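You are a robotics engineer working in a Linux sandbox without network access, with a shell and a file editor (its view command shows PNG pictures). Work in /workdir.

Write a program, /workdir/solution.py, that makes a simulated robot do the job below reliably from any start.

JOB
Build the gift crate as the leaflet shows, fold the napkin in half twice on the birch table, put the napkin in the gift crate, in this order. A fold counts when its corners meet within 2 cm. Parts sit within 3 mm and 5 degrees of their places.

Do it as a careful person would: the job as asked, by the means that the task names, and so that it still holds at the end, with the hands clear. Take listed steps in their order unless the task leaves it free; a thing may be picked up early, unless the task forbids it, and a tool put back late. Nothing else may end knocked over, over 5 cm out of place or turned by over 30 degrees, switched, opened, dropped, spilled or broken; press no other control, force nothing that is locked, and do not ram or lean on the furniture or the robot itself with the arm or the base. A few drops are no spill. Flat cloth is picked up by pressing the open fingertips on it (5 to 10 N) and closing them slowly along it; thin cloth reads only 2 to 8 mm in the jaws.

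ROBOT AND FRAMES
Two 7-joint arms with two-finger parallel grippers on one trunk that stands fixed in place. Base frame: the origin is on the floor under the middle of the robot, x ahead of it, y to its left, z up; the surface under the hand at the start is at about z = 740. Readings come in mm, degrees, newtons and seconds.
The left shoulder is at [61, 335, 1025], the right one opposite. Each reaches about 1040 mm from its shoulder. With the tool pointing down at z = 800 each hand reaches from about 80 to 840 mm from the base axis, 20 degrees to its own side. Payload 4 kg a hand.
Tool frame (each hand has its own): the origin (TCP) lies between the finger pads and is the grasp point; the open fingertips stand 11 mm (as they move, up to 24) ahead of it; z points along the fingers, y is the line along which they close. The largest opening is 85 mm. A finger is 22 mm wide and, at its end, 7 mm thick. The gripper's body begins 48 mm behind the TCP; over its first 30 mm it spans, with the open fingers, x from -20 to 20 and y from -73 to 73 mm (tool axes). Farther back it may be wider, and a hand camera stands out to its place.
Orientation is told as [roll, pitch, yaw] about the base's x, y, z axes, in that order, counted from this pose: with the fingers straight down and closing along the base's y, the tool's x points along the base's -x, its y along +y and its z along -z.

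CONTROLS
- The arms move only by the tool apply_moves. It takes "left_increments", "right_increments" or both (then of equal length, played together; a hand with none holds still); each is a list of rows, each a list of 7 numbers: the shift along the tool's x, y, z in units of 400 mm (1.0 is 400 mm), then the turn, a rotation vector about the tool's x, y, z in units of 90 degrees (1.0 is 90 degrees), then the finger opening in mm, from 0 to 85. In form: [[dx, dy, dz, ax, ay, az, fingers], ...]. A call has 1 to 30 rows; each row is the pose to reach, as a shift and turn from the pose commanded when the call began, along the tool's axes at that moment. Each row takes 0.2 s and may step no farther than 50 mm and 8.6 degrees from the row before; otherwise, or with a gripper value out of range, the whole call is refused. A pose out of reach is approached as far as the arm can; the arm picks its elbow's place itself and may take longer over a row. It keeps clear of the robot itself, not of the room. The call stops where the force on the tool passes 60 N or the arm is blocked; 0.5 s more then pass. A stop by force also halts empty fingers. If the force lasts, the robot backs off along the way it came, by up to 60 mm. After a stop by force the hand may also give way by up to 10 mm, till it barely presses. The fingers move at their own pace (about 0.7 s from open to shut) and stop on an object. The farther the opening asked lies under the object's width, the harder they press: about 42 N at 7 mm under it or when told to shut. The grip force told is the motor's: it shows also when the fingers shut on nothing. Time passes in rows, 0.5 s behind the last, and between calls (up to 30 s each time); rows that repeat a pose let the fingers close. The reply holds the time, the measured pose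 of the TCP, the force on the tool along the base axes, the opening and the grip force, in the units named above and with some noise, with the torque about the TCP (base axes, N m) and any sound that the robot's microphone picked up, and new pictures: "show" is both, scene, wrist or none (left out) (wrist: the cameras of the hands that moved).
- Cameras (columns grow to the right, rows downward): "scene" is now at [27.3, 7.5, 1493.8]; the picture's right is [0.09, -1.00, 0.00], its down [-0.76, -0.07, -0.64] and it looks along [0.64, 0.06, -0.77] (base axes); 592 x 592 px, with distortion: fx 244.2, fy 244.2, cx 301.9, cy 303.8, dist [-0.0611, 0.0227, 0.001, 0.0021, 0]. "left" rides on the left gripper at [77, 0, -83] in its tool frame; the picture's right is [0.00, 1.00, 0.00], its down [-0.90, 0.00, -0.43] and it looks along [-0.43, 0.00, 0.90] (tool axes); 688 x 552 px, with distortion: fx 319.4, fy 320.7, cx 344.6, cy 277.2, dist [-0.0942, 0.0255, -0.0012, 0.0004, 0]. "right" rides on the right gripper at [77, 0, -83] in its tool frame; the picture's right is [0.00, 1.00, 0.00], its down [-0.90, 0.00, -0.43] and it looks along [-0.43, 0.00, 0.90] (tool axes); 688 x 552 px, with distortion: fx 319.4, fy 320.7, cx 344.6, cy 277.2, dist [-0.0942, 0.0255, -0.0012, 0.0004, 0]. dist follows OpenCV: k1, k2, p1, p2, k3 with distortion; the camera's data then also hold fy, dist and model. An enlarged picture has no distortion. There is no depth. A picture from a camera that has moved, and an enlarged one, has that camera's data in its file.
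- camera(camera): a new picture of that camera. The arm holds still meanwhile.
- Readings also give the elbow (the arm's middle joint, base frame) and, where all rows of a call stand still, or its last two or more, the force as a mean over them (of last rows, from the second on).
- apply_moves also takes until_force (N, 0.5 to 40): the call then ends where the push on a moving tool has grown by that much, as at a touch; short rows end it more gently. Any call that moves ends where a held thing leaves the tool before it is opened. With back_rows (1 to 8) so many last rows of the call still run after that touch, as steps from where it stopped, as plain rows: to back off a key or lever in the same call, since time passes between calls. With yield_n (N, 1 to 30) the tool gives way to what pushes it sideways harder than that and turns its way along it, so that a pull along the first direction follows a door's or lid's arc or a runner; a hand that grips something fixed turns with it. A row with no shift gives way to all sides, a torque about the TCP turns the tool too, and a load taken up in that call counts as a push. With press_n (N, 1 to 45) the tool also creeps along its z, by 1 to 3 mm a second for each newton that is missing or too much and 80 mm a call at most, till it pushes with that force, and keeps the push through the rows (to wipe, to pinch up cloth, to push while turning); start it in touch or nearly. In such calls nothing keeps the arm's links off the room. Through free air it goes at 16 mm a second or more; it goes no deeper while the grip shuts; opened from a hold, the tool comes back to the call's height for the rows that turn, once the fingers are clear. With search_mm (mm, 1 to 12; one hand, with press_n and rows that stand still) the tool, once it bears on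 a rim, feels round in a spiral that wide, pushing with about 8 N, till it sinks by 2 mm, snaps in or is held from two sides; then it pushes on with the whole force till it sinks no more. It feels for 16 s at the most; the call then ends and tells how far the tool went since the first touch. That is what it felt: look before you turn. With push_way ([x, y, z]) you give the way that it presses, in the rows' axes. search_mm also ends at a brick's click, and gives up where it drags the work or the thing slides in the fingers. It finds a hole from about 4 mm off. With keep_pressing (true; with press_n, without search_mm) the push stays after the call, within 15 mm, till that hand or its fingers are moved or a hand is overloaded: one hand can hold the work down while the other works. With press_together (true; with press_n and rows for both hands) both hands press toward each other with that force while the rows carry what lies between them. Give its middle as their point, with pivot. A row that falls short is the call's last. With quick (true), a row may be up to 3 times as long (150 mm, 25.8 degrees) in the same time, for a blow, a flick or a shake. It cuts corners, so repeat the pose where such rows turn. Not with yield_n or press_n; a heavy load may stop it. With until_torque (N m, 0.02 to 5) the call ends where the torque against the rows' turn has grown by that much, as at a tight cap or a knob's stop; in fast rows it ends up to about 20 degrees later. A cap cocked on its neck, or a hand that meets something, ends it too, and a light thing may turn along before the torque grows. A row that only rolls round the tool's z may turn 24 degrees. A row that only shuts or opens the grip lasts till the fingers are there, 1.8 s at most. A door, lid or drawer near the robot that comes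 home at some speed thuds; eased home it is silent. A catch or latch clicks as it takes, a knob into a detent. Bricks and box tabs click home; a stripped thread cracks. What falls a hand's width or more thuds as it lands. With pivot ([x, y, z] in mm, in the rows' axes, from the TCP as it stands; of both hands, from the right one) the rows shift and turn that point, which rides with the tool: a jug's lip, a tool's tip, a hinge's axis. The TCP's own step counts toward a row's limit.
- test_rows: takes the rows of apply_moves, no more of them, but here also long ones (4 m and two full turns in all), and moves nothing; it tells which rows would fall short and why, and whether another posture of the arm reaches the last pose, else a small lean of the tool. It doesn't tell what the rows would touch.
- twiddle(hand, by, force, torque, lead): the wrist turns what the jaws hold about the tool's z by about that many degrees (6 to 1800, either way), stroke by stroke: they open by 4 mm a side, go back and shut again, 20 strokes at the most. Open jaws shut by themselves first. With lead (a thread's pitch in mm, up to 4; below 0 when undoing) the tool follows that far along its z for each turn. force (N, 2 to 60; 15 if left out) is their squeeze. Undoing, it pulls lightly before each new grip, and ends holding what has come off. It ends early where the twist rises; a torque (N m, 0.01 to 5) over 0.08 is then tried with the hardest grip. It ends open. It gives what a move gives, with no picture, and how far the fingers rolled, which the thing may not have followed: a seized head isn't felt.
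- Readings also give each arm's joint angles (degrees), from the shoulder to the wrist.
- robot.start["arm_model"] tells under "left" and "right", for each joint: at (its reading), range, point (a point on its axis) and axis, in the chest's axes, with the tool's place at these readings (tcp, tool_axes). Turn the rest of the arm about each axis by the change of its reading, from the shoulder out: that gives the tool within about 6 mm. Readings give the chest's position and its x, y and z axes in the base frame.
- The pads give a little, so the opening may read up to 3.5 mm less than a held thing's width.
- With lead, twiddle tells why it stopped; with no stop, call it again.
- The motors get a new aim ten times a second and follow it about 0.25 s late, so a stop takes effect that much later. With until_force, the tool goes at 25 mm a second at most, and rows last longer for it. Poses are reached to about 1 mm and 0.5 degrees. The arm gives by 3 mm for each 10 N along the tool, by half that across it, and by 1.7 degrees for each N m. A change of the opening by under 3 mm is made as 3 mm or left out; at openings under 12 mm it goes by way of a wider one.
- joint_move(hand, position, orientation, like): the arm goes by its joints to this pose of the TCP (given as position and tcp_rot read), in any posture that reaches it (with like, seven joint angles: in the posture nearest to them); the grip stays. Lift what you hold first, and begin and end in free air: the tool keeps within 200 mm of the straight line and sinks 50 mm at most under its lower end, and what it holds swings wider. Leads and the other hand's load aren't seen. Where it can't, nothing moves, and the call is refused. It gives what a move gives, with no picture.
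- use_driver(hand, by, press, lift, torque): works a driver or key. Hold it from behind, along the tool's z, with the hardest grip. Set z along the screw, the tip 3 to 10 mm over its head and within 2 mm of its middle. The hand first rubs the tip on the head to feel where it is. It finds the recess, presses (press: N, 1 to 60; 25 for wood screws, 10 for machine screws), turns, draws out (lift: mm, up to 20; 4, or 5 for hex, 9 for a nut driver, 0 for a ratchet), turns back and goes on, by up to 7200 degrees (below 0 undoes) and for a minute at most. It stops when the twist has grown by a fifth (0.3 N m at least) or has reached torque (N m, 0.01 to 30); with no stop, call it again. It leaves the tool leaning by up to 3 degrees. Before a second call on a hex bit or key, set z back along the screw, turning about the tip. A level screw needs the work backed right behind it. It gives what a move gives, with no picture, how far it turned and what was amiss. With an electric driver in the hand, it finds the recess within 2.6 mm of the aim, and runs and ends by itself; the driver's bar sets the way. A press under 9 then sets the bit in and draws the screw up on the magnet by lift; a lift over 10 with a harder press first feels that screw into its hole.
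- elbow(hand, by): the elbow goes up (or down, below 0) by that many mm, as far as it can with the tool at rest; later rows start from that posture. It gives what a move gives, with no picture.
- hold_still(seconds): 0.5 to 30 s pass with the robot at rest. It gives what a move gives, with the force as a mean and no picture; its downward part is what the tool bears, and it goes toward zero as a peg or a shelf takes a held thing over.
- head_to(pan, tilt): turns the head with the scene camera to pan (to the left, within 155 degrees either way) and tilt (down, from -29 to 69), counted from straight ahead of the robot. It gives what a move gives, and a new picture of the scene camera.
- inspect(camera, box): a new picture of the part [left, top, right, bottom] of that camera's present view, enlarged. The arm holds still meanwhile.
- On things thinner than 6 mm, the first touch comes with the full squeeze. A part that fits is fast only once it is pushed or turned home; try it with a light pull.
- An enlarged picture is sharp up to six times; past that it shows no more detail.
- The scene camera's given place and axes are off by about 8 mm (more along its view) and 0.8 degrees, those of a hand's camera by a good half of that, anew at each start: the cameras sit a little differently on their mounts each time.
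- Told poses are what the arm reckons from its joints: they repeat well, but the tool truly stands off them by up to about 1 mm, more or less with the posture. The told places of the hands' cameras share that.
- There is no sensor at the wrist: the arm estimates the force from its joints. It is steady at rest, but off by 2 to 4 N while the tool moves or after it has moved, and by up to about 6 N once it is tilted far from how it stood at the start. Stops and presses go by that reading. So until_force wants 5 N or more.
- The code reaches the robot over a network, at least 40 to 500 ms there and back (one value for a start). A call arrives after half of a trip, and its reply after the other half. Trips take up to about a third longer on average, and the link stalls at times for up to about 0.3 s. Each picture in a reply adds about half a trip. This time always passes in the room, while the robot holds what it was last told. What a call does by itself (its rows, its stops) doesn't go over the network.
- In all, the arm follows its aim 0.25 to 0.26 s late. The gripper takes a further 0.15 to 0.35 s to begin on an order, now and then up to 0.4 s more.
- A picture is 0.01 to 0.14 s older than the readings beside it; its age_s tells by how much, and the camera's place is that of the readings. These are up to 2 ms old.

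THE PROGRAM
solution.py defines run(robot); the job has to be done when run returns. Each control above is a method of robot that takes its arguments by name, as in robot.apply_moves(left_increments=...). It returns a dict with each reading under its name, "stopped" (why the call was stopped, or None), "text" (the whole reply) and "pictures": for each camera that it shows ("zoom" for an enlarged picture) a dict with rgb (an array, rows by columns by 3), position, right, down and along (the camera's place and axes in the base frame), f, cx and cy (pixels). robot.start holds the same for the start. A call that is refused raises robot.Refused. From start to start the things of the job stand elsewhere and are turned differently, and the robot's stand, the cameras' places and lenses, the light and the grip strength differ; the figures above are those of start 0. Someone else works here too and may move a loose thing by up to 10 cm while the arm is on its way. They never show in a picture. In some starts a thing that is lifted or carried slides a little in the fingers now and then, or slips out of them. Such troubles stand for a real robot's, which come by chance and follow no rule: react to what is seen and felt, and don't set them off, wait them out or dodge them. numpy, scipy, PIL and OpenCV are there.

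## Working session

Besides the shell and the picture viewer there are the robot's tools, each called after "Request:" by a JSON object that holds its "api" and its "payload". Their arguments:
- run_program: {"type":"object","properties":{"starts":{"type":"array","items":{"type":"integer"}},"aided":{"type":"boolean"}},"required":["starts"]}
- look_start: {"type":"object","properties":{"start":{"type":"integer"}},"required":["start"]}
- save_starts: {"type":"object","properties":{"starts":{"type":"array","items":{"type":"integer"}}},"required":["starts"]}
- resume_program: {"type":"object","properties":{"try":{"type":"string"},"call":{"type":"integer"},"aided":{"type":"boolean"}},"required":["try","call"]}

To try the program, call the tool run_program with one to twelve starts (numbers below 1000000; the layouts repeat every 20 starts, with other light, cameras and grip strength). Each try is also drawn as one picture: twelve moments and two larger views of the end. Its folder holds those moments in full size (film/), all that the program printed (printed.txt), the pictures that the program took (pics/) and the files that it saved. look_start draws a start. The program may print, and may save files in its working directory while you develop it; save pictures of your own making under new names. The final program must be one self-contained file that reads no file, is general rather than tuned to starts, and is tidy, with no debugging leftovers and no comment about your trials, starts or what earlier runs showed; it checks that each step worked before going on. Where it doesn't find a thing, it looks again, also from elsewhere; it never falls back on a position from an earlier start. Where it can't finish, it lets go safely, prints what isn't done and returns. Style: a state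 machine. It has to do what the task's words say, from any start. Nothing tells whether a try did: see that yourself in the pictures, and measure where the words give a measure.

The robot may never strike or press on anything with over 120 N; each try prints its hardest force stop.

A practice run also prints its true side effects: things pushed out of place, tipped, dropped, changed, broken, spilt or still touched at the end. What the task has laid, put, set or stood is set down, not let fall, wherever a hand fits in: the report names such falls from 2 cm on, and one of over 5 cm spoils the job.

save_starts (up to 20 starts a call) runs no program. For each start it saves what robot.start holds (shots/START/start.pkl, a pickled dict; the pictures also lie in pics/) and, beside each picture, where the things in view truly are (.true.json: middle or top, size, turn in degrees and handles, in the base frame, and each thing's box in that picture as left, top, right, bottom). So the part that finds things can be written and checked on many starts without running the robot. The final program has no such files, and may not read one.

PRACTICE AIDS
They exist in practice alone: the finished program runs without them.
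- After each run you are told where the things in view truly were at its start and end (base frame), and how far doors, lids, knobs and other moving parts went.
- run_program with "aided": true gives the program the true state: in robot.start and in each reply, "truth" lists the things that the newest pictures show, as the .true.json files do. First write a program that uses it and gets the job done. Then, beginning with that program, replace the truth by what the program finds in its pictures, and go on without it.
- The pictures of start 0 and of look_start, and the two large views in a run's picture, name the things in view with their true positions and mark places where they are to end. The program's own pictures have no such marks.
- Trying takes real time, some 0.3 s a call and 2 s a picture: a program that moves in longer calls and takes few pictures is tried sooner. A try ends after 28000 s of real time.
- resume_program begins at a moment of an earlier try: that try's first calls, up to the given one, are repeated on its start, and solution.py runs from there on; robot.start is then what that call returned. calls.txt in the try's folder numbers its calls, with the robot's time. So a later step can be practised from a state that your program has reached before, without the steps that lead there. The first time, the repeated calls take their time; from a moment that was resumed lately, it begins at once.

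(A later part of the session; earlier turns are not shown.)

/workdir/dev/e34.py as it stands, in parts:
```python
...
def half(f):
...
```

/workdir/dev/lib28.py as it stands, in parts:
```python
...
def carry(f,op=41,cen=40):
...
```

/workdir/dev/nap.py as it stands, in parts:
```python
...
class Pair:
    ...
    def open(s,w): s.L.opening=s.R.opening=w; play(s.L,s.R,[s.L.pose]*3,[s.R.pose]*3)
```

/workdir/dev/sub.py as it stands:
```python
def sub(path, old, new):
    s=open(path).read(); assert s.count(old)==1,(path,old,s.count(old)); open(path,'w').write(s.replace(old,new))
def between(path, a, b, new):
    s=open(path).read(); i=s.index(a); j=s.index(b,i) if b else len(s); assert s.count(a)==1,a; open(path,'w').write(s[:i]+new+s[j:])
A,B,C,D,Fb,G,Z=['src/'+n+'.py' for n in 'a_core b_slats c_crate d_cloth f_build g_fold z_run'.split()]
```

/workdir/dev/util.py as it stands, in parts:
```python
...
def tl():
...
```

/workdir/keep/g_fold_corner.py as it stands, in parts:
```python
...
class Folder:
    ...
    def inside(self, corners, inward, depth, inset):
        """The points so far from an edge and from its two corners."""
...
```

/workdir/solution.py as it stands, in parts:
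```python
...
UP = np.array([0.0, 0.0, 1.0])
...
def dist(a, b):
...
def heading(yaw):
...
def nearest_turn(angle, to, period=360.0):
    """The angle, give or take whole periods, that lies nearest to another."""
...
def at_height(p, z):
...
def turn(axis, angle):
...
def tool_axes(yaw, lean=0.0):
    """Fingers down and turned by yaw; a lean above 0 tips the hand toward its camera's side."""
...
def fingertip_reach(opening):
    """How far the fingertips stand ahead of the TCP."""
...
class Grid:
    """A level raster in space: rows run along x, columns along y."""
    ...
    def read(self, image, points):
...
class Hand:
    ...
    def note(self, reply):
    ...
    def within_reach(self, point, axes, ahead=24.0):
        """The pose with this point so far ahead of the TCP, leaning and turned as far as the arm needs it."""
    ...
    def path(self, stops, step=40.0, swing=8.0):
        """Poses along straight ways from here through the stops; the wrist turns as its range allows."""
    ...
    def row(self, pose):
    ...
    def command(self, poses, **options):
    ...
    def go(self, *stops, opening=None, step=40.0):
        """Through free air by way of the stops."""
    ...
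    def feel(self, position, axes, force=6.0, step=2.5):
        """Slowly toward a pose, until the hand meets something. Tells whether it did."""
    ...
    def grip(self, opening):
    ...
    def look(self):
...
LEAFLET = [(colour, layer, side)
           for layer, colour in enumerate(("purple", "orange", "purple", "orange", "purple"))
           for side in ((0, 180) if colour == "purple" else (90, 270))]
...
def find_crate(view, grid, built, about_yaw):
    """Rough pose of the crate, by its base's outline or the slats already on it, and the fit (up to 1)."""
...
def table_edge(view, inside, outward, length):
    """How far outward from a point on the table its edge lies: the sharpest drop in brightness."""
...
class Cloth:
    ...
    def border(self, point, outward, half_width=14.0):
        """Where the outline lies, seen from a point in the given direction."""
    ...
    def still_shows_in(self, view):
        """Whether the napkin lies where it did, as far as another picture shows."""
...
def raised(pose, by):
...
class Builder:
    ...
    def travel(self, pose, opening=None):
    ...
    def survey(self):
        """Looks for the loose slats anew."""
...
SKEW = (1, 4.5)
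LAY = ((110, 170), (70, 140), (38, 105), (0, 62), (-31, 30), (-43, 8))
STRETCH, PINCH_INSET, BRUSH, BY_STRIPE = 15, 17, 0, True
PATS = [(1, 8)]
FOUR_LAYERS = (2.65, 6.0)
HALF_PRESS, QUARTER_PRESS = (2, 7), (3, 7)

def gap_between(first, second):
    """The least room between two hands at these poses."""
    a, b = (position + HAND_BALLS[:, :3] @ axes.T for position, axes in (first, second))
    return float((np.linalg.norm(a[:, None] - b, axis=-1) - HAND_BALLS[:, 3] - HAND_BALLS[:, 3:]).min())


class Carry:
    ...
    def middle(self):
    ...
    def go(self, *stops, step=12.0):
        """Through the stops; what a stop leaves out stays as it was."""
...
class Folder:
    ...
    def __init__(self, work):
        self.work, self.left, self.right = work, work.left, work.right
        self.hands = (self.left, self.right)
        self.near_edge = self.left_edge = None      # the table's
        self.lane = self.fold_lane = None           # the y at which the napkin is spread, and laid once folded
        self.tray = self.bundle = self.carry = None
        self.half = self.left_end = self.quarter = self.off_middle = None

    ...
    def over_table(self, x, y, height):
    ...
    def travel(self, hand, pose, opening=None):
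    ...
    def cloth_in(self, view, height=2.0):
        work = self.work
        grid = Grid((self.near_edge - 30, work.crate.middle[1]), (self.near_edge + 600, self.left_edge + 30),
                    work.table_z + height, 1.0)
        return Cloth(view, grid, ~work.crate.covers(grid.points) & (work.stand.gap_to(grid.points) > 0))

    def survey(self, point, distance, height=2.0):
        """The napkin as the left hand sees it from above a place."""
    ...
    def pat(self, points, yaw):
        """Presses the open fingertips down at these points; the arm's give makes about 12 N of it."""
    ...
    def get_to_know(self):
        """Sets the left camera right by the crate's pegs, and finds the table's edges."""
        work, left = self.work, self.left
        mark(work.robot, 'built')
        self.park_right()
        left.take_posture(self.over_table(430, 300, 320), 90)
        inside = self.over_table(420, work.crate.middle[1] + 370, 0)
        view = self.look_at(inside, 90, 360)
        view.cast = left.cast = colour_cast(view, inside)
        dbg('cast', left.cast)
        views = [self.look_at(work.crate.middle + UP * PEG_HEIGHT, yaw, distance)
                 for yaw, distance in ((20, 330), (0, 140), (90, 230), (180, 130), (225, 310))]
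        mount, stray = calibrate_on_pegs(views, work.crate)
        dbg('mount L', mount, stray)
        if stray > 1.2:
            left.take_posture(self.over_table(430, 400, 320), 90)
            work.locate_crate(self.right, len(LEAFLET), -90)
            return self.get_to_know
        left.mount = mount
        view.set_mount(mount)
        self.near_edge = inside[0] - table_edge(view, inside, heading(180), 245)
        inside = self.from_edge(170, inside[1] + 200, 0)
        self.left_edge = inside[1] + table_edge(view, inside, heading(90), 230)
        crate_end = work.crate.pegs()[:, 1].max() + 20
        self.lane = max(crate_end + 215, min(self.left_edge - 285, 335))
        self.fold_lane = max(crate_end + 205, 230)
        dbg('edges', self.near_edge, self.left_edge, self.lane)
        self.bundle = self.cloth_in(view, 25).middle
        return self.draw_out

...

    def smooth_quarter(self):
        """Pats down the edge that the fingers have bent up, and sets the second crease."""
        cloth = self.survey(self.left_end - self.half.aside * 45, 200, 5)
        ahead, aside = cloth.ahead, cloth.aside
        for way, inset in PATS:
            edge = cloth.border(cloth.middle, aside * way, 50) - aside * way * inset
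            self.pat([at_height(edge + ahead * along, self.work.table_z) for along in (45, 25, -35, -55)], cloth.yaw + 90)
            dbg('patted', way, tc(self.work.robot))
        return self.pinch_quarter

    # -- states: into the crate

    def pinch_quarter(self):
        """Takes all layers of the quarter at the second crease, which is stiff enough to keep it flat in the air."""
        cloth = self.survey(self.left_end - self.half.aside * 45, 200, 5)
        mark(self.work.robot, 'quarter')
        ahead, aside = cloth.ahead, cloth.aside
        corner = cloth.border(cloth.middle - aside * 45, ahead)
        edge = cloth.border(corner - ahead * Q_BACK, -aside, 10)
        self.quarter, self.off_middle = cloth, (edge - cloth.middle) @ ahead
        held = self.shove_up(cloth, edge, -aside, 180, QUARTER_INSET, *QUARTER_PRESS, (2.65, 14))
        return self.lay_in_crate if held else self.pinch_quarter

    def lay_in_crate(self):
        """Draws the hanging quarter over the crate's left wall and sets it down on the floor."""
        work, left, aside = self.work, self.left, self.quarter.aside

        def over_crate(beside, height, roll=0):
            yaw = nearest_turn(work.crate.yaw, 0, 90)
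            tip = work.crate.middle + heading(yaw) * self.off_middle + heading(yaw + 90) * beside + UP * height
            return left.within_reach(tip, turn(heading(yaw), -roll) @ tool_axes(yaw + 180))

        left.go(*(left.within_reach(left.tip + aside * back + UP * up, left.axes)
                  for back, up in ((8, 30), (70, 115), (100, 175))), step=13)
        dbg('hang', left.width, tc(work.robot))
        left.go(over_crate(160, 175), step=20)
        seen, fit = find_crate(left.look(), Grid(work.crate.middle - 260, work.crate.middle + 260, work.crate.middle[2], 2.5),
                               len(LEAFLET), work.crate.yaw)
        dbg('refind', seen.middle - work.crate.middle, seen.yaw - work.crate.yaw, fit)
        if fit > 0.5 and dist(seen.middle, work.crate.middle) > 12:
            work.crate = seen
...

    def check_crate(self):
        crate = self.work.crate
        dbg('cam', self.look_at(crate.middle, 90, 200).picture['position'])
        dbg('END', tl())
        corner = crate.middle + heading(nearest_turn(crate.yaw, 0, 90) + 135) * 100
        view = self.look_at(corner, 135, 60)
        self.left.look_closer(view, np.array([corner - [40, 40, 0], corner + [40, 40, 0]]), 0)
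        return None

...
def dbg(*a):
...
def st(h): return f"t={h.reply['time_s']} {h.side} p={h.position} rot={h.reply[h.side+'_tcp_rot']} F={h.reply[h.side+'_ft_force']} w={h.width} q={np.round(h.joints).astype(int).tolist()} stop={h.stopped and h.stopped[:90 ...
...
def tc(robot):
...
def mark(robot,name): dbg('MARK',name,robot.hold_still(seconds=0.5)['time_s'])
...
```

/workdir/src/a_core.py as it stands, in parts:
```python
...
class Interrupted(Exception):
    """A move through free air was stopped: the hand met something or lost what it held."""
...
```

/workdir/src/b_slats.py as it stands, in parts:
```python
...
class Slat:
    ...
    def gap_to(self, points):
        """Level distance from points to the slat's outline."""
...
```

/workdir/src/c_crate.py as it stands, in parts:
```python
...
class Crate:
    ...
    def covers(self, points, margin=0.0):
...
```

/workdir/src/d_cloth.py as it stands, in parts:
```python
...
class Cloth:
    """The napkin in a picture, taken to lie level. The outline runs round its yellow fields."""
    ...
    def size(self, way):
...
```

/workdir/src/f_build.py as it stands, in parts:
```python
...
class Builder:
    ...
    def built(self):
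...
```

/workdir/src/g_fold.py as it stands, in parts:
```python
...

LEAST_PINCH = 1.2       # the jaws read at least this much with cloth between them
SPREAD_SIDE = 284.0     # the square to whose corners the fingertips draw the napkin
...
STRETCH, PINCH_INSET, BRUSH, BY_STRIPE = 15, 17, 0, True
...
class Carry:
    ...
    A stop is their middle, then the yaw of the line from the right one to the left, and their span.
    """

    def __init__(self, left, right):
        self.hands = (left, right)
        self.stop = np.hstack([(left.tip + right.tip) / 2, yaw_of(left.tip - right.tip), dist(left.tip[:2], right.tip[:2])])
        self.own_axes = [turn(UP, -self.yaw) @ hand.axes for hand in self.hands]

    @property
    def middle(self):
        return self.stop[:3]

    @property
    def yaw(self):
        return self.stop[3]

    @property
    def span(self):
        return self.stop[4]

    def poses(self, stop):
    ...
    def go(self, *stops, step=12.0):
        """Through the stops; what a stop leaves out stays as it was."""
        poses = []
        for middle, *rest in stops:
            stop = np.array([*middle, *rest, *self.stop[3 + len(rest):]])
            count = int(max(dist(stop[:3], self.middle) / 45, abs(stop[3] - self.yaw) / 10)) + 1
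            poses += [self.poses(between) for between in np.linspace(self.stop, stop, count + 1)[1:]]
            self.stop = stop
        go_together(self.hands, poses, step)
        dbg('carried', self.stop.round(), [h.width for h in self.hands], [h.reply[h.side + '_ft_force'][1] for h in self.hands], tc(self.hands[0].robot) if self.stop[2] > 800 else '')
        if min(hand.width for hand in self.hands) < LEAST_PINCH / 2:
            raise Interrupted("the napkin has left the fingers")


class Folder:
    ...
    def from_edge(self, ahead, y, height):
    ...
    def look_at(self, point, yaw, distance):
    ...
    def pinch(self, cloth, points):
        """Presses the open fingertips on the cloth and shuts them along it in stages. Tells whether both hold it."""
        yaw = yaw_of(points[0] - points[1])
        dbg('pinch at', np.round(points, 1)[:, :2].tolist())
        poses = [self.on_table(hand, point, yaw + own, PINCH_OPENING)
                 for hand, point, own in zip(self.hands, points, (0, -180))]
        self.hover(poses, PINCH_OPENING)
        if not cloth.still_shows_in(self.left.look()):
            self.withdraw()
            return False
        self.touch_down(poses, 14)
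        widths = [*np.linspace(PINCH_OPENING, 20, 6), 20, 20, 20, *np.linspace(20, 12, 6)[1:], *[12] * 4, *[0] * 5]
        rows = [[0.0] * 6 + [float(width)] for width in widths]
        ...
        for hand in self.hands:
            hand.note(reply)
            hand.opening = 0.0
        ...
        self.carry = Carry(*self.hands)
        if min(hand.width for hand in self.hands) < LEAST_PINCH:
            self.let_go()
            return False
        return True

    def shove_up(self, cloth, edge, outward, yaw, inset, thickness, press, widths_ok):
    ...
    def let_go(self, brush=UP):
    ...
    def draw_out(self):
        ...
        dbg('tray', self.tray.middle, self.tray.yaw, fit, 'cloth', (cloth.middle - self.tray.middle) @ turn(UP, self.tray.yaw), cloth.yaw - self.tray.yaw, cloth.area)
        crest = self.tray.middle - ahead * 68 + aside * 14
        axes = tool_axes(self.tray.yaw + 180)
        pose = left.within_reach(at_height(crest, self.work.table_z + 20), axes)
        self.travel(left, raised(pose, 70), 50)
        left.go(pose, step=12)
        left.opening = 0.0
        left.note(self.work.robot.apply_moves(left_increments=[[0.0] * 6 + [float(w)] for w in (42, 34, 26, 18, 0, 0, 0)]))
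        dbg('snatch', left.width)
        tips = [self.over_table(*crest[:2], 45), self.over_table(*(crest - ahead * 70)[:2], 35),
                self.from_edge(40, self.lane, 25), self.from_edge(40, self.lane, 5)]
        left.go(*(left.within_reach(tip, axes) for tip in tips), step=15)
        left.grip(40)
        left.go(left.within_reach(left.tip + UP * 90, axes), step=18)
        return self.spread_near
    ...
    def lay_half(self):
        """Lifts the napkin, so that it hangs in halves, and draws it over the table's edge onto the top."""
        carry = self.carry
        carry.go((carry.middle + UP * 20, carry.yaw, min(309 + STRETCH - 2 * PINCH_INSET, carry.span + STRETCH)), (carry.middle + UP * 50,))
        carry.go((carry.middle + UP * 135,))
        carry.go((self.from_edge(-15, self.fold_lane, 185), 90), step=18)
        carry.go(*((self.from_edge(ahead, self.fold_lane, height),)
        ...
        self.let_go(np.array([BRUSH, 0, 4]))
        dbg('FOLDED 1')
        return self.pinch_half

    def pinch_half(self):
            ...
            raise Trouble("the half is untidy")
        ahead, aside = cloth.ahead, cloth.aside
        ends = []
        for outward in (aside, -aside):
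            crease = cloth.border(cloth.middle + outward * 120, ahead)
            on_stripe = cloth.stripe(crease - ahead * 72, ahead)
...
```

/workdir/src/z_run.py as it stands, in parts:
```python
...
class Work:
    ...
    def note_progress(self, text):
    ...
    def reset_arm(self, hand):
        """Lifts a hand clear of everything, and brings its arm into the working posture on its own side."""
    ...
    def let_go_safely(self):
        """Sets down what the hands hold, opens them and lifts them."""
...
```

```bash
cd /workdir && cat dev/util.py; sed -n 1,80p src/c_crate.py; cat dev/sheet.py; cat dev/mark
```

```text
def thing(r,name):
    for t in r.get('truth',[]):
        if t['name']==name and 'centre' in t: return t
def nap(r):
    t=thing(r,'napkin')
    return None if t is None else (np.array(t['own_corners']).astype(int).tolist(),t['top_z'],t['lies_open'])
def dbg(*a):
    with open('log.txt','a') as f: print(*a,file=f)
def st(h): return f"t={h.reply['time_s']} {h.side} p={h.position} rot={h.reply[h.side+'_tcp_rot']} F={h.reply[h.side+'_ft_force']} w={h.width} q={np.round(h.joints).astype(int).tolist()} stop={h.stopped and h.stopped[:90]}"
np.set_printoptions(precision=2,suppress=True,linewidth=200)
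def tc(robot):
    if 'truth' not in robot.start: return ''
    _seen(robot.camera(camera='scene')); return tl()
LAST={}
def _seen(r):
    LAST['r']=r; return r
def tl():
    t=thing(LAST['r'],'napkin')
    if t is None: return 'unseen'
    C=np.array(t['own_corners']); return f"T{C.round().astype(int).tolist()} d03={dist(C[0],C[3]):.0f} d12={dist(C[1],C[2]):.0f} all={max(dist(a,b) for a in C for b in C):.0f}"
def drive(work,state):
    try:
        while state:
            work.visits[state.__name__] += 1
            if work.visits[state.__name__] > 8: raise Trouble(f"{state.__name__} keeps failing")
            try:
                dbg('-', state.__name__); state = state()
            except Interrupted as why:
                dbg('INTERRUPTED', why); state = state.__self__.recover
    except Trouble as trouble:
        dbg('TROUBLE',trouble)
def restore(robot,built=0):
    w=Work(robot); w.built=built
    c=thing(robot.camera(camera='scene'),'gift crate')
    S=min(SAVED,key=lambda s:dist(s['crate'][0][:2],c['centre'][:2])) if c else SAVED[0]
    w.crate=Crate(*S['crate']); w.stand=Stand(*S['stand']); f=Folder(w)
    if S['mount']:
        w.left.mount=np.array(S['mount']); w.left.cast=np.array(S['cast']); f.near_edge,f.left_edge,f.lane=S['edges']; f.tray=Tray(*S['tray'])
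        w.right.mount=np.array(S['mountR']); w.right.cast=np.array(S['castR']); dbg('mount',w.right.mount,w.right.cast)
        dbg('mount L',w.left.mount); dbg('cast',w.left.cast); dbg('edges',*S['edges']); dbg('tray',f.tray.middle,f.tray.yaw)
    return w,f
def spy(robot,P,half=90):
    v=View(robot.camera(camera='scene')['pictures']['scene'])
    u,w=v.project(np.array(P,float)); u=np.clip(u,half,592-half); w=np.clip(w,half,592-half)
    robot.inspect(camera='scene',box=[int(u-half),int(w-half),int(u+half),int(w+half)])
def shake(carry,v,n=2,hold=2):
    rows=[]
    for k in range(n):
        for sg in (1,-1): rows+=[carry.poses(carry.stop+np.r_[np.array(v)*sg,0,0,0])]*hold
    rows+=[carry.poses(carry.stop)]*4
    s=command_all(dict(zip(carry.hands,zip(*rows))),quick=True); dbg('shake',v,hold,s,[h.width for h in carry.hands],tc(carry.hands[0].robot))
def corners(robot): return np.array(thing(robot.camera(camera='scene'),'napkin')['own_corners'],float)
def unpinch(f,hands,opening,press=5):
    rows=[[0.0]*6+[float(x)] for x in (0,0,*np.arange(12,opening+1,3),opening,opening)]
    r=f.work.robot.apply_moves(**{h.side+'_increments':rows for h in hands},**({'press_n':press} if press else {}))
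    for h in hands: h.note(r); h.opening=opening
def mark(robot,name): dbg('MARK',name,robot.hold_still(seconds=0.5)['time_s'])
def ts(robot,slat):
    if 'truth' not in robot.start or slat is None: return ''
    T=[t for t in LAST['r'].get('truth',[]) if t['name']==slat.colour+' slat']
    if not T: return 'unseen'
    t=min(T,key=lambda t:dist(t['centre'],slat.middle)); e=(slat.middle-UP*4.5-t['centre'])@slat.axes()
    return f"ERR {e.round(1)} dyaw {nearest_turn(yaw_of(slat.along)-t['yaw'],0,180):.1f} tilt {np.degrees(slat.along[2]):.0f}/{t['tilt']} z{t['foot_top_z']}"


# ---------------------------------------------------------------- seeing the crate

BASE_SIDE, BASE_HEIGHT = 236.0, 11.0
PEG_RADIUS, PEG_HEIGHT, PEG_TIP_RADIUS, PEG_TAPER = 2.8, 49.0, 1.4, 4.0

# The leaflet's steps 2 to 6, slat by slat: colour, layer, and the side's direction from the crate's middle.
LEAFLET = [(colour, layer, side)
           for layer, colour in enumerate(("purple", "orange", "purple", "orange", "purple"))
           for side in ((0, 180) if colour == "purple" else (90, 270))]


class Crate:
    """The crate's base: the middle of its upper face, and its turn (0 when square to the robot)."""

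    def __init__(self, middle, yaw):
        self.middle, self.yaw = np.array(middle, float), float(yaw)

    def pegs(self):
        return np.array([self.middle + heading(self.yaw + 45 + 90 * k) * HOLE_SPAN / np.sqrt(2) for k in range(4)])

    def place_of(self, step):
        colour, layer, side = LEAFLET[step]
        middle = self.middle + heading(self.yaw + side) * HOLE_SPAN / 2 + UP * SLAT_HEIGHT * (layer + 1)
        return Slat(colour, [middle + heading(self.yaw + side + 90) * HOLE_SPAN / 2 * end for end in (-1, 1)])

    def covers(self, points, margin=0.0):
        offset = np.asarray(points)[..., :2] - self.middle[:2]
        return np.maximum(*(abs(offset @ heading(self.yaw + a)[:2]) for a in (0, 90))) < BASE_SIDE / 2 + margin


def slid_mean(image, offsets):
    """For each cell, the mean of the image at these offsets (in cells) from it."""
    offsets = np.round(offsets).astype(int)
    pad = int(abs(offsets).max())
    wide = np.pad(image, pad)
    rows, columns = image.shape
    return sum(wide[pad + r:pad + r + rows, pad + c:pad + c + columns] for r, c in offsets) / len(offsets)


def find_crate(view, grid, built, about_yaw):
    """Rough pose of the crate, by its base's outline or the slats already on it, and the fit (up to 1)."""
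    colours = view.colours(grid.points)
    red, blue = view.tints(grid.points)
    seen = view.shows(grid.points)
    light = colours.sum(-1) > 0.45 * np.percentile(colours.sum(-1)[seen], 80)
    wood = (seen & light & (red > -0.1) & (red < 0.27) & (blue < -0.07)).astype(np.float32)
    wood = cv2.blur(wood, (int(130 / grid.step),) * 2, borderType=cv2.BORDER_CONSTANT)
    slopes = np.array(np.gradient(colours, axis=(0, 1))) / (colours.mean(-1, keepdims=True) + 12)
    steps = range(max(0, built - 4), built)
    paints = [paint(view, grid.points + UP * SLAT_HEIGHT * (LEAFLET[s][1] + 1), LEAFLET[s][0]) for s in steps]
    shares = np.linspace(0.04, 0.96, 12)[:, None]
    best = (-1.0, None)
    for yaw in about_yaw + np.arange(-45, 45, 1.5):
        terms = []
        for step, painted in zip(steps, paints):
            holes = Crate(np.zeros(3), yaw).place_of(step).holes[:, :2]
            terms.append(slid_mean(painted, (holes[0] + (holes[1] - holes[0]) * shares) / grid.step))
        for side in range(0, 360, 90) if built < 3 else ():
            out, along = heading(yaw + side)[:2], heading(yaw + side + 90)[:2]
            edge, clutter = (np.linalg.norm(slopes[0] * d[0] + slopes[1] * d[1], axis=-1) for d in (out, along))
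            edges = seen * (edge - clutter) / (edge + clutter + 0.05)
            terms.append(slid_mean(edges, (out / 2 + along * (shares - 0.5)) * BASE_SIDE / grid.step))
        fits = (np.mean(terms, 0) * 2 + np.min(terms, 0)) / 3 * ramp(wood, 0.3, 0.7)
        if fits.max() > best[0]:
            best = (float(fits.max()), Crate(grid.point(peak(fits)), yaw))
    return best[1], best[0]


def peg_outline(view, foot, covered):
    """Points and tangents of what the camera sees of a peg above the height that slats cover."""
    toward = unit((view.position - foot) * [1, 1, 0])
    aside = np.cross(UP, toward)
    angles = np.linspace(0, 2 * np.pi, 20, endpoint=False)[:, None]
    spokes = np.cos(angles) * toward + np.sin(angles) * aside
    points, tangents = [foot + UP * PEG_HEIGHT + PEG_TIP_RADIUS * spokes], [np.cross(UP, spokes)]
    heights = np.linspace(covered + 1, PEG_HEIGHT - PEG_TAPER, 14)[:, None]
    for side in (-1, 1):
        points.append(foot + side * PEG_RADIUS * aside + UP * heights)
# usage: sheet.py run#s (flat|half|quarter|crate) cols px ; orthophotos of the surveys
exec(open('dev/off.py').read())
import ast
def surveys(r):
    S=[l for l in open(f'runs/{r}/log.txt') if l.startswith('survey')]
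    if not S: return []
    L=open(f'runs/{r}/log.txt').read().split('\n'); state=None; out=[]
    V=lviews(r)
    k=0
    for l in L:
        if l.startswith('- '): state=l[2:]
        if l.startswith('cam '):
            p=ast.literal_eval(l[4:]) if ',' in l else [float(x) for x in re.findall(r'-?\d+\.?\d*',l)]; k+=[dist(v.picture['position'],p)<0.06 for v in V[k:]].index(True)+1
        if l.startswith('survey') or l.startswith('END'):
            m=re.search(r'T(\[\[.*?\]\])',l); C=np.array(ast.literal_eval(m.group(1)),float) if m else None
            mid=np.array(re.findall(r'-?\d+\.?\d*',l[l.index('['):l.index(']')]),float) if l[0]=='s' else None
            out.append([state,mid,C,l,V[k-1]])
    return out
def ortho(v,mid,hx,hy,step,z):
    g=Grid(mid-[hx,hy,0],mid+[hx,hy,0],z,step); return g,sample(v.rgb.astype(np.float32),v.project(g.points))
if __name__=='__main__':
    kind=sys.argv[2]; ims=[]; step=float(sys.argv[4])
    st,hx,hy,z=dict(flat=('pinch_middle',190,190,742),half=('pinch_half',105,185,743),quarter=('pinch_quarter',105,105,745),raw=('smooth_quarter',105,105,745),crate=('check_crate',120,120,756))[kind]
    for r in runs_of(*map(int,sys.argv[1].split(','))):
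        if len(sys.argv)>5 and r.split('start')[1] not in sys.argv[5].split(): continue
        if not os.path.exists(f'runs/{r}/log.txt'): continue
        S=[s for s in surveys(r) if s[0]==st and len(s)>4]
        for s in S[:1] if kind!='flat' else S[-1:]:
            mid=s[1] if s[1] is not None else tcrate(run_start(r)).middle
            g,im=ortho(s[4],mid,hx,hy,step,z); im=np.ascontiguousarray(up(im)).astype(np.uint8)
            if s[2] is not None:
                for k,c in enumerate(s[2]):
                    a,b=np.array(g.shape)-1-g.cell(c); cv2.circle(im,(int(b),int(a)),2,[(255,0,0),(0,160,0),(0,0,255),(0,0,0)][k],-1)
            cv2.putText(im,r[9:]+' '+' '.join(re.findall(r'(?:d03|d12|all)=(\d+)',s[3])),(3,12),0,0.45,(0,0,0)); ims.append(im)
    save('v/a.png',tile(ims,int(sys.argv[3])))
cd /workdir; for d in runs/$(printf %03d $1)_*; do echo -n "$d: "; grep MARK $d/log.txt | while read a n t; do echo -n "$n=$(awk -v t=$t '$2+0<=t+0.051 {c=$1} END {print c}' $d/calls.txt) "; done; echo; done
```

```bash
cd /workdir && cp -r src keep/src_133 && python3 - <<'F'
exec(open('dev/sub.py').read())
between(G,"    def smooth_quarter(self):","    def check_crate(self):",'''    def smooth_quarter(self):
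        """Pats down the edge that the fingers have bent up."""
        cloth = self.survey(self.left_end - self.half.aside * 45, 200, 5)
        edge = cloth.border(cloth.middle, cloth.aside, 50) - cloth.aside * 8
        self.pat([at_height(edge + cloth.ahead * along, self.work.table_z) for along in (45, 25, -35, -55)], cloth.yaw + 90)
        dbg('patted', 1, tc(self.work.robot))
        self.quarter_at = cloth.middle
        return self.slide_to_edge

    # -- states: into the crate

    def slide_to_edge(self):
        """Slides the quarter under the open fingertips, till its loose edges stand out over the table's left edge."""
        left, opening, inset = self.left, 70.0, 55.0
        cloth = self.survey(self.quarter_at + [0, 30, 0], 200, 5)
        mark(self.work.robot, 'quarter')
        self.quarter_at = cloth.middle
        spot = cloth.border(cloth.middle, cloth.aside, 40) - cloth.aside * inset
        goal = self.over_table(min(spot[0], self.near_edge + 125), self.left_edge + OVERHANG - inset, 5)
        start, end = (left.within_reach(point - UP * 2, tool_axes(yaw + 90), fingertip_reach(opening))
                      for point, yaw in ((spot, cloth.yaw), (goal, 0)))
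        self.travel(left, raised(start, 60), opening)
        if not cloth.still_shows_in(left.look()):
            return self.slide_to_edge
        left.go(raised(start, 16), step=15)
        left.feel(*raised(start, -8), 5)
        left.command(left.path([raised(end, left.position[2] - start[0][2])], max(8.0, dist(spot, goal) / 28)), press_n=4)
        left.go(raised(left.pose, 70), step=12)
        dbg('slid', left.tip.round(), tc(self.work.robot))
        self.quarter_at = cloth.middle + goal - spot
        return self.take_by_faces

    def take_by_faces(self):
        """Grips what stands out over the edge, with one finger above it and one below."""
        left, opening = self.left, 56.0
        cloth = self.survey(self.quarter_at, 200, 4)
        self.quarter_at = cloth.middle
        overhang = cloth.border(cloth.middle, cloth.aside, 40)[1] - self.left_edge
        dbg('overhang', overhang)
        if abs(overhang - OVERHANG) > 10 or abs(cloth.yaw) > 8:
            return self.slide_to_edge
        corner = cloth.border(cloth.middle + cloth.aside * 30, -cloth.ahead, 20)
        edge = self.over_table(corner[0] + FROM_CORNER, self.left_edge, 0)
        self.off_middle, axes = edge[0] - cloth.middle[0], rolled(0, 45)

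        def lower_tip_at(beyond, height, width=opening):
            return edge + [0, beyond, height] + axes @ [0, width / 2, -fingertip_reach(width)], axes

        self.travel(left, left.within_reach(edge + UP * 130, rolled(0, 0)), opening)
        if not cloth.still_shows_in(left.look()):
            return self.take_by_faces
        left.go(lower_tip_at(38, 25), step=20)
        left.go(lower_tip_at(38, -32), step=10)
        if left.feel(*lower_tip_at(6, -32), 9):
            dbg('edge touched', st(left))
            edge[1] += left.position[1] - lower_tip_at(0, -32)[0][1]
        left.go(lower_tip_at(6, -4), step=5)
        rows = []
        for left.opening in (48, 40, 32, 24, 16, 12, 0, 0, 0):
            rows.append(left.row(lower_tip_at(6, 0, max(left.opening, 4))))
        left.note(self.work.robot.apply_moves(left_increments=rows))
        dbg('faces', left.width, left.tip - edge, left.reply['left_ft_force'], tc(self.work.robot))
        if left.width > 2.3:
            return self.lay_in_crate
        left.grip(opening)
        left.go(lower_tip_at(6, -32), lower_tip_at(38, -32), lower_tip_at(38, 25), step=10)
        return self.take_by_faces

    def lay_in_crate(self):
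        """Hangs the quarter into the crate, with its crease on the right, and lays it down toward the left."""
        work, left, start = self.work, self.left, self.left.tip

        def over_crate(beside, height, roll=0):
            yaw = nearest_turn(work.crate.yaw, 0, 90)
            tip = work.crate.middle + heading(yaw) * self.off_middle + heading(yaw + 90) * beside + UP * height
            return left.within_reach(tip, rolled(yaw, roll))

        left.go(*(left.within_reach(start + [0, -back, up], rolled(0, roll))
                  for back, up, roll in ((4, 25, 45), (45, 100, 30), (100, 185, 0))), step=13)
        dbg('hang', left.width, tc(work.robot))
        left.go(over_crate(160, 195), step=20)
        seen, fit = find_crate(left.look(), Grid(work.crate.middle - 260, work.crate.middle + 260, work.crate.middle[2], 2.5),
                               len(LEAFLET), work.crate.yaw)
        dbg('refind', seen.middle - work.crate.middle, seen.yaw - work.crate.yaw, fit)
        if fit > 0.5 and dist(seen.middle, work.crate.middle) > 12:
            work.crate = seen
        left.go(over_crate(-105, 195), step=20)
        dbg('hang', left.width, tc(work.robot))
        left.go(*(over_crate(*stop) for stop in ((-105, 170, 0), (-68, 138, 4), (-30, 100, 8), (10, 62, 11),
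                                                 (44, 28, 15), (58, 9, 15))), step=12)
        dbg('down', left.width, tc(work.robot))
        left.grip(20)
        left.go(over_crate(64, 19, 15), over_crate(64, 90, 15), step=8)
        dbg('IN', tc(work.robot), work.crate.middle, work.crate.yaw)
        return self.check_crate

''')
sub(G,"def gap_between(first, second):",'''def rolled(yaw, roll):
    """The tool's axes with the fingers closing across a yaw, and the hand tipped to the left."""
    return turn(heading(yaw), -roll) @ tool_axes(yaw + 180)


def gap_between(first, second):''')
sub(G,"LAY = ((110, 170), (70, 140), (38, 105), (0, 62), (-31, 30), (-43, 8))\n","OVERHANG, FROM_CORNER = 28, 76\n")
sub(G,"PATS = [(1, 8)]\n","")
sub(G,"STRETCH, PINCH_INSET, BRUSH, BY_STRIPE = 15, 17, 0, True","STRETCH, PINCH_INSET, BRUSH, BY_STRIPE = 9, 17, 20, True")
sub(G,"self.half = self.left_end = self.quarter = self.off_middle = None","self.half = self.left_end = self.quarter_at = self.off_middle = None")
sub(G,"self.left_edge + 30),","self.left_edge + 70),")
sub(G,"self.left_edge = inside[1] + table_edge(view, inside, heading(90), 230)","self.left_edge = inside[1] + table_edge(view, inside, heading(90), 230) - 4.5")
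sub(G,"min(self.left_edge - 285, 335)","min(self.left_edge - 280, 335)")
F
bash dev/mk none && python3 - <<'F'
import solution as s, numpy as np
ax=s.rolled(0,45); print(ax)
n=ax[:,1]*np.sign(ax[1,1]); print(-n*28-ax[:,2]*19, ax@[0,28,-19])
F
cat dev/uv.py; cat dev/layouts.py | head -c 1500; grep -h -A3 '^pinch \[' runs/12[0-9]_*/log.txt runs/13[0-2]_*/log.txt | grep -E '^pinch|^carried' | cut -c1-70 | head -5
```

```text
[[ 1.   -0.    0.  ]
 [-0.   -0.71 -0.71]
 [ 0.    0.71 -0.71]]
[-0.   -6.36 33.23] [-0.   -6.36 33.23]
# usage: uv.py run# ; corners relative to c3 as (u out, v hem, z)
exec(open('dev/off.py').read())
import ast
for r in runs_of(*map(int,sys.argv[1].split(','))):
    if not os.path.exists(f'runs/{r}/log.txt'): continue
    out=[]; n=0
    for l in open(f'runs/{r}/log.txt'):
        key=l.split()[0] if l.strip() else ''
        if key=='VAR': out.append(l.strip().replace("'","")); continue
        if key in('TROUBLE','INTERRUPTED','int'): out.append('\n   '+l.strip()[:110]); continue
        m=re.search(r'T(\[\[.*?\]\])',l)
        if not m or key not in ('plough','patted','IN','END','dressed')+tuple(sys.argv[2:]): continue
        C=np.array(ast.literal_eval(m.group(1)),float); al=max(dist(a,b) for a in C for b in C)
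        lab=key[:3]+(' '+l.split()[1] if key=='plough' else '')
        if al>250:
            d=[C[0]-C[3],C[1]-C[2]]; out.append(f"\n   {lab} half "+' '.join(f'{x[0]:.0f},{x[1]:.0f},{x[2]:.0f}' for x in d)); continue
        yaw=tcrate(run_start(r)).yaw if C[:,2].min()>750.5 and C[:,1].mean()<150 else 0
        yaw=nearest_turn(yaw,0,90) if yaw else 0
        D=(C-C[3])@turn(UP,yaw); out.append(f"\n   {lab} "+' | '.join(f'{x[1]:.0f},{-x[0]:.0f},{x[2]:.0f}' for x in D[:3])+f'  ={al:.0f}')
    print(r[4:],''.join(out).replace('-0,','0,'))
LAYOUTS={0: {'crate': ([453.0, -53.0, 751.0], -12.0), 'stand': ([628.3491589986261, -201.34494218417478, 740.0], -1.0), 'tray': ([671.4, 377.2, 756], -10.5), 'edges': (258.0, 635.0)}, 1: {'crate': ([400.0, -20.0, 751.0], 17.0), 'stand': ([572.3491589986261, -172.34494218417478, 740.0], -1.0), 'tray': ([614.9, 460.7, 756], -10.9), 'edges': (208.0, 685.0)}, 2: {'crate': ([412.0, -24.0, 751.0], -12.0), 'stand': ([583.0, -155.0, 740.0], 0.0), 'tray': ([661.6, 435.0, 756], -7.6), 'edges': (208.0, 685.0)}, 3: {'crate': ([391.0, -134.0, 751.0], 6.0), 'stand': ([556.0, -258.0, 740.0], 0.0), 'tray': ([672.0, 364.0, 756], -4.0), 'edges': (208.0, 585.0)}, 4: {'crate': ([381.0, -111.0, 751.0], -16.0), 'stand': ([586.6791697022852, -260.59108978150954, 740.0], 1.0), 'tray': ([590.2, 285.3, 756], -1.0), 'edges': (208.0, 585.0)}, 5: {'crate': ([404.0, -109.0, 751.0], 5.0), 'stand': ([568.3855473947492, -270.1177268673427, 740.0], 2.0), 'tray': ([630.1, 318.7, 756], 27.9), 'edges': (208.0, 585.0)}, 6: {'crate': ([388.0, -170.0, 751.0], -20.0), 'stand': ([587.6791697022852, -304.59108978150954, 740.0], 1.0), 'tray': ([656.7, 242.3, 756], 1.2), 'edges': (208.0, 535.0)}, 7: {'crate': ([413.0, -169.0, 751.0], -10.0), 'stand': ([570.3491589986261, -304.3449421841748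, 740.0], -1.0), 'tray': ([675.7, 278.0, 756], -0.7), 'edges': (208.0, 535.0)}, 8: {'crate': ([404.0, -46.0, 751.0], -2.0), 'stand': ([569.3491589986261, -148.34494218417478, 740.0], -1.0), 'tray': ([657.5, 410.6, 756], 9.6), 'edges': pinch [1.6, 2.4] T[[282, 496, 741], [278, 181, 741], [563, 177, 744], 
carried [420. 338. 926.  89. 290.] [1.6, 1.6] T[[434, 498, 787], [409,
carried [238. 279. 925.  90. 290.] [1.6, 1.6] T[[251, 440, 788], [235,
pinch [1.9, 1.9] T[[332, 484, 741], [286, 182, 741], [571, 177, 742], 
carried [427. 337. 926.  89. 290.] [1.9, 1.9] T[[432, 498, 785], [414,
```

```bash
cd /workdir && python3 - <<'F'
import glob,re,collections
rows=[]
for p in sorted(glob.glob('runs/1[0-3]?_*/log.txt')):
    L=open(p).read().split('\n')
    for i,l in enumerate(L):
        if l.startswith('pinch [') :
            seq=[re.search(r'\[(\d\.\d), (\d\.\d)\]',l).groups()] if re.search(r'\[(\d\.\d), (\d\.\d)\]',l) else []
            for m in L[i+1:i+8]:
                if m.startswith('carried'):
                    g=re.search(r'\] \[(\d\.\d), (\d\.\d)\]',m)
                    if g: seq.append(g.groups())
                elif m.startswith('pinch [') or m.startswith('FOLD'): break
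            if seq: rows.append((p[5:-8],seq))
print(len(rows))
print('L',sorted(collections.Counter(r[1][0][0] for r in rows).items()))
print('R',sorted(collections.Counter(r[1][0][1] for r in rows).items()))
for n,s in rows:
    if min(float(x) for a in s for x in a)<1.25: print(n,' '.join('/'.join(a) for a in s))
F
grep -h '^snatch' runs/1[0-3]?_*/log.txt | awk '{print $2}' | sort -n | uniq -c | tr '\n' ' '
```

```text
61
L [('1.4', 1), ('1.5', 3), ('1.6', 8), ('1.7', 1), ('1.9', 7), ('2.0', 15), ('2.1', 10), ('2.3', 5), ('2.4', 6), ('2.5', 4), ('2.6', 1)]
R [('0.0', 1), ('1.1', 1), ('1.5', 1), ('1.6', 1), ('1.9', 6), ('2.0', 17), ('2.1', 6), ('2.3', 6), ('2.4', 10), ('2.5', 5), ('2.6', 2), ('2.9', 2), ('3.2', 1), ('3.4', 1), ('3.5', 1)]
113_start222 2.5/3.2 2.5/1.1 2.5/1.1 2.5/1.1
113_start231 2.1/0.0
122_start236 1.9/1.1
122_start236 1.9/1.5 1.9/0.7 1.9/0.7 1.9/0.7
      1 0.0       9 1.9      24 2.0       7 2.1       1 2.2       7 2.3       6 2.4       8 2.5       1 2.6 
```

```bash
cd /workdir && python3 - <<'F'
exec(open('dev/sub.py').read())
sub(G,"LEAST_PINCH = 1.2       # the jaws read at least this much with cloth between them","LEAST_PINCH = 1.25      # the jaws read at least this much with a sure hold on the cloth")
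sub(G,"""        if min(hand.width for hand in self.hands) < LEAST_PINCH / 2:
            raise Interrupted("the napkin has left the fingers")
""","""
    @property
    def firm(self):
        return min(hand.width for hand in self.hands) > LEAST_PINCH
""")
sub(G,"""        if min(hand.width for hand in self.hands) < LEAST_PINCH:
            self.let_go()
            return False
        return True
""","""        if not self.carry.firm:
            self.let_go()
            return False
        return True
""")
between(G,"        carry = self.carry\n","        carry.go((self.from_edge(-15, self.fold_lane, 185), 90), step=18)",'''        carry, start = self.carry, self.carry.middle
        carry.go((start + UP * 20, carry.yaw, min(309 + STRETCH - 2 * PINCH_INSET, carry.span + STRETCH)), (start + UP * 70,))
        if not carry.firm:
            carry.go((start + UP * 5,))
            self.let_go()
            return self.spread_near
        carry.go((start + UP * 185,))
''')
sub(G,"""        dbg('FOLDED 1')
""","")
sub(G,"""        self.travel(left, raised(pose, 70), 50)
        left.go(pose, step=12)
""","""        self.travel(left, raised(pose, 70), 50)
        if not cloth.still_shows_in(left.look()):
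            return self.take_stock
        left.go(pose, step=12)
""")
sub(G,"""        dbg('snatch', left.width)
""","""        dbg('snatch', left.width)
        if left.width < LEAST_PINCH:
            left.grip(50)
            left.go(raised(pose, 70), step=18)
            return self.take_stock
""")
sub(G,"        crest = self.tray.middle - ahead * 68 + aside * 14\n","        crest = self.tray.middle - ahead * 68 + aside * (14, -30, 55)[(self.work.visits[\"draw_out\"] - 1) % 3]\n")
between(G,"    def check_crate(self):",None,'''    def check_crate(self):
        """The napkin has to lie flat between the walls, and these as they were built."""
        work = self.work
        view = self.look_at(work.crate.middle, 90, 200)
        dbg('cam', view.picture['position'])
        grid = Grid(work.crate.middle - 150, work.crate.middle + 150, work.crate.middle[2] + 5, 1.0)
        cloth = Cloth(view, grid, work.crate.covers(grid.points, -18))
        dbg('END', tl())
        dbg('in crate', cloth.area, cloth.count, cloth.size(cloth.ahead), cloth.size(cloth.aside))
        if cloth.area < 5000:
            return self.take_stock
        work.note_progress("the napkin lies in the crate")
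        return None

    # -- states: after a mishap

    def take_stock(self):
        """Looks for the napkin, and goes on from the shape in which it lies."""
        work = self.work
        cloth = self.survey(self.from_edge(240, self.lane + 30, 0), 370)
        if cloth.area < 5000:
            return self.check_crate
        if not self.tray or self.tray.gap_to(cloth.middle) < 0:
            self.bundle = cloth.middle
            return self.draw_out
        if cloth.fields.shape[:2] == (4, 4):
            self.quarter_at = cloth.middle
            return self.slide_to_edge
        return self.pinch_half if cloth.fields.shape[:2] == (4, 8) else self.spread_near

    def recover(self):
        """After a stopped move: draws what is still held onto the table and lets go."""
        work = self.work
        dbg(st(self.left)); dbg(st(self.right))
        for h in self.hands: dbg('int',[l for l in h.reply['text'].split('\\n') if 'row' in l]); h.look()
        holding = [hand for hand in self.hands if hand.opening == 0 and hand.width > LEAST_PINCH]
        if len(holding) == 1 and self.tray:
            hand, other = sorted(self.hands, key=lambda hand: hand not in holding)
            work.reset_arm(other)
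            height = max(20.0, hand.tip[2] - work.table_z)
            hand.go(*(hand.within_reach(self.from_edge(*stop), hand.axes)
                      for stop in ((150, self.lane, height), (300, self.lane, 15))), step=15)
        work.let_go_safely()
        for hand in self.hands:
            work.reset_arm(hand)
        return self.take_stock if self.lane else self.get_to_know
''')
sub(G,"""        ahead, aside = cloth.ahead, cloth.aside
        ends = []
""","""        ahead, aside = cloth.ahead, cloth.aside
        self.work.progress = "the crate is built and the napkin is folded once"
        ends = []
""")
sub(G,"""        self.quarter_at = cloth.middle
        spot =""","""        self.work.progress = "the crate is built and the napkin is folded twice"
        self.quarter_at = cloth.middle
        spot =""")
F
bash dev/full "ORDER=list(range(20)); VARS=[dict(FROM_CORNER=76),dict(FROM_CORNER=60)]"
```

```text
(no output)
```

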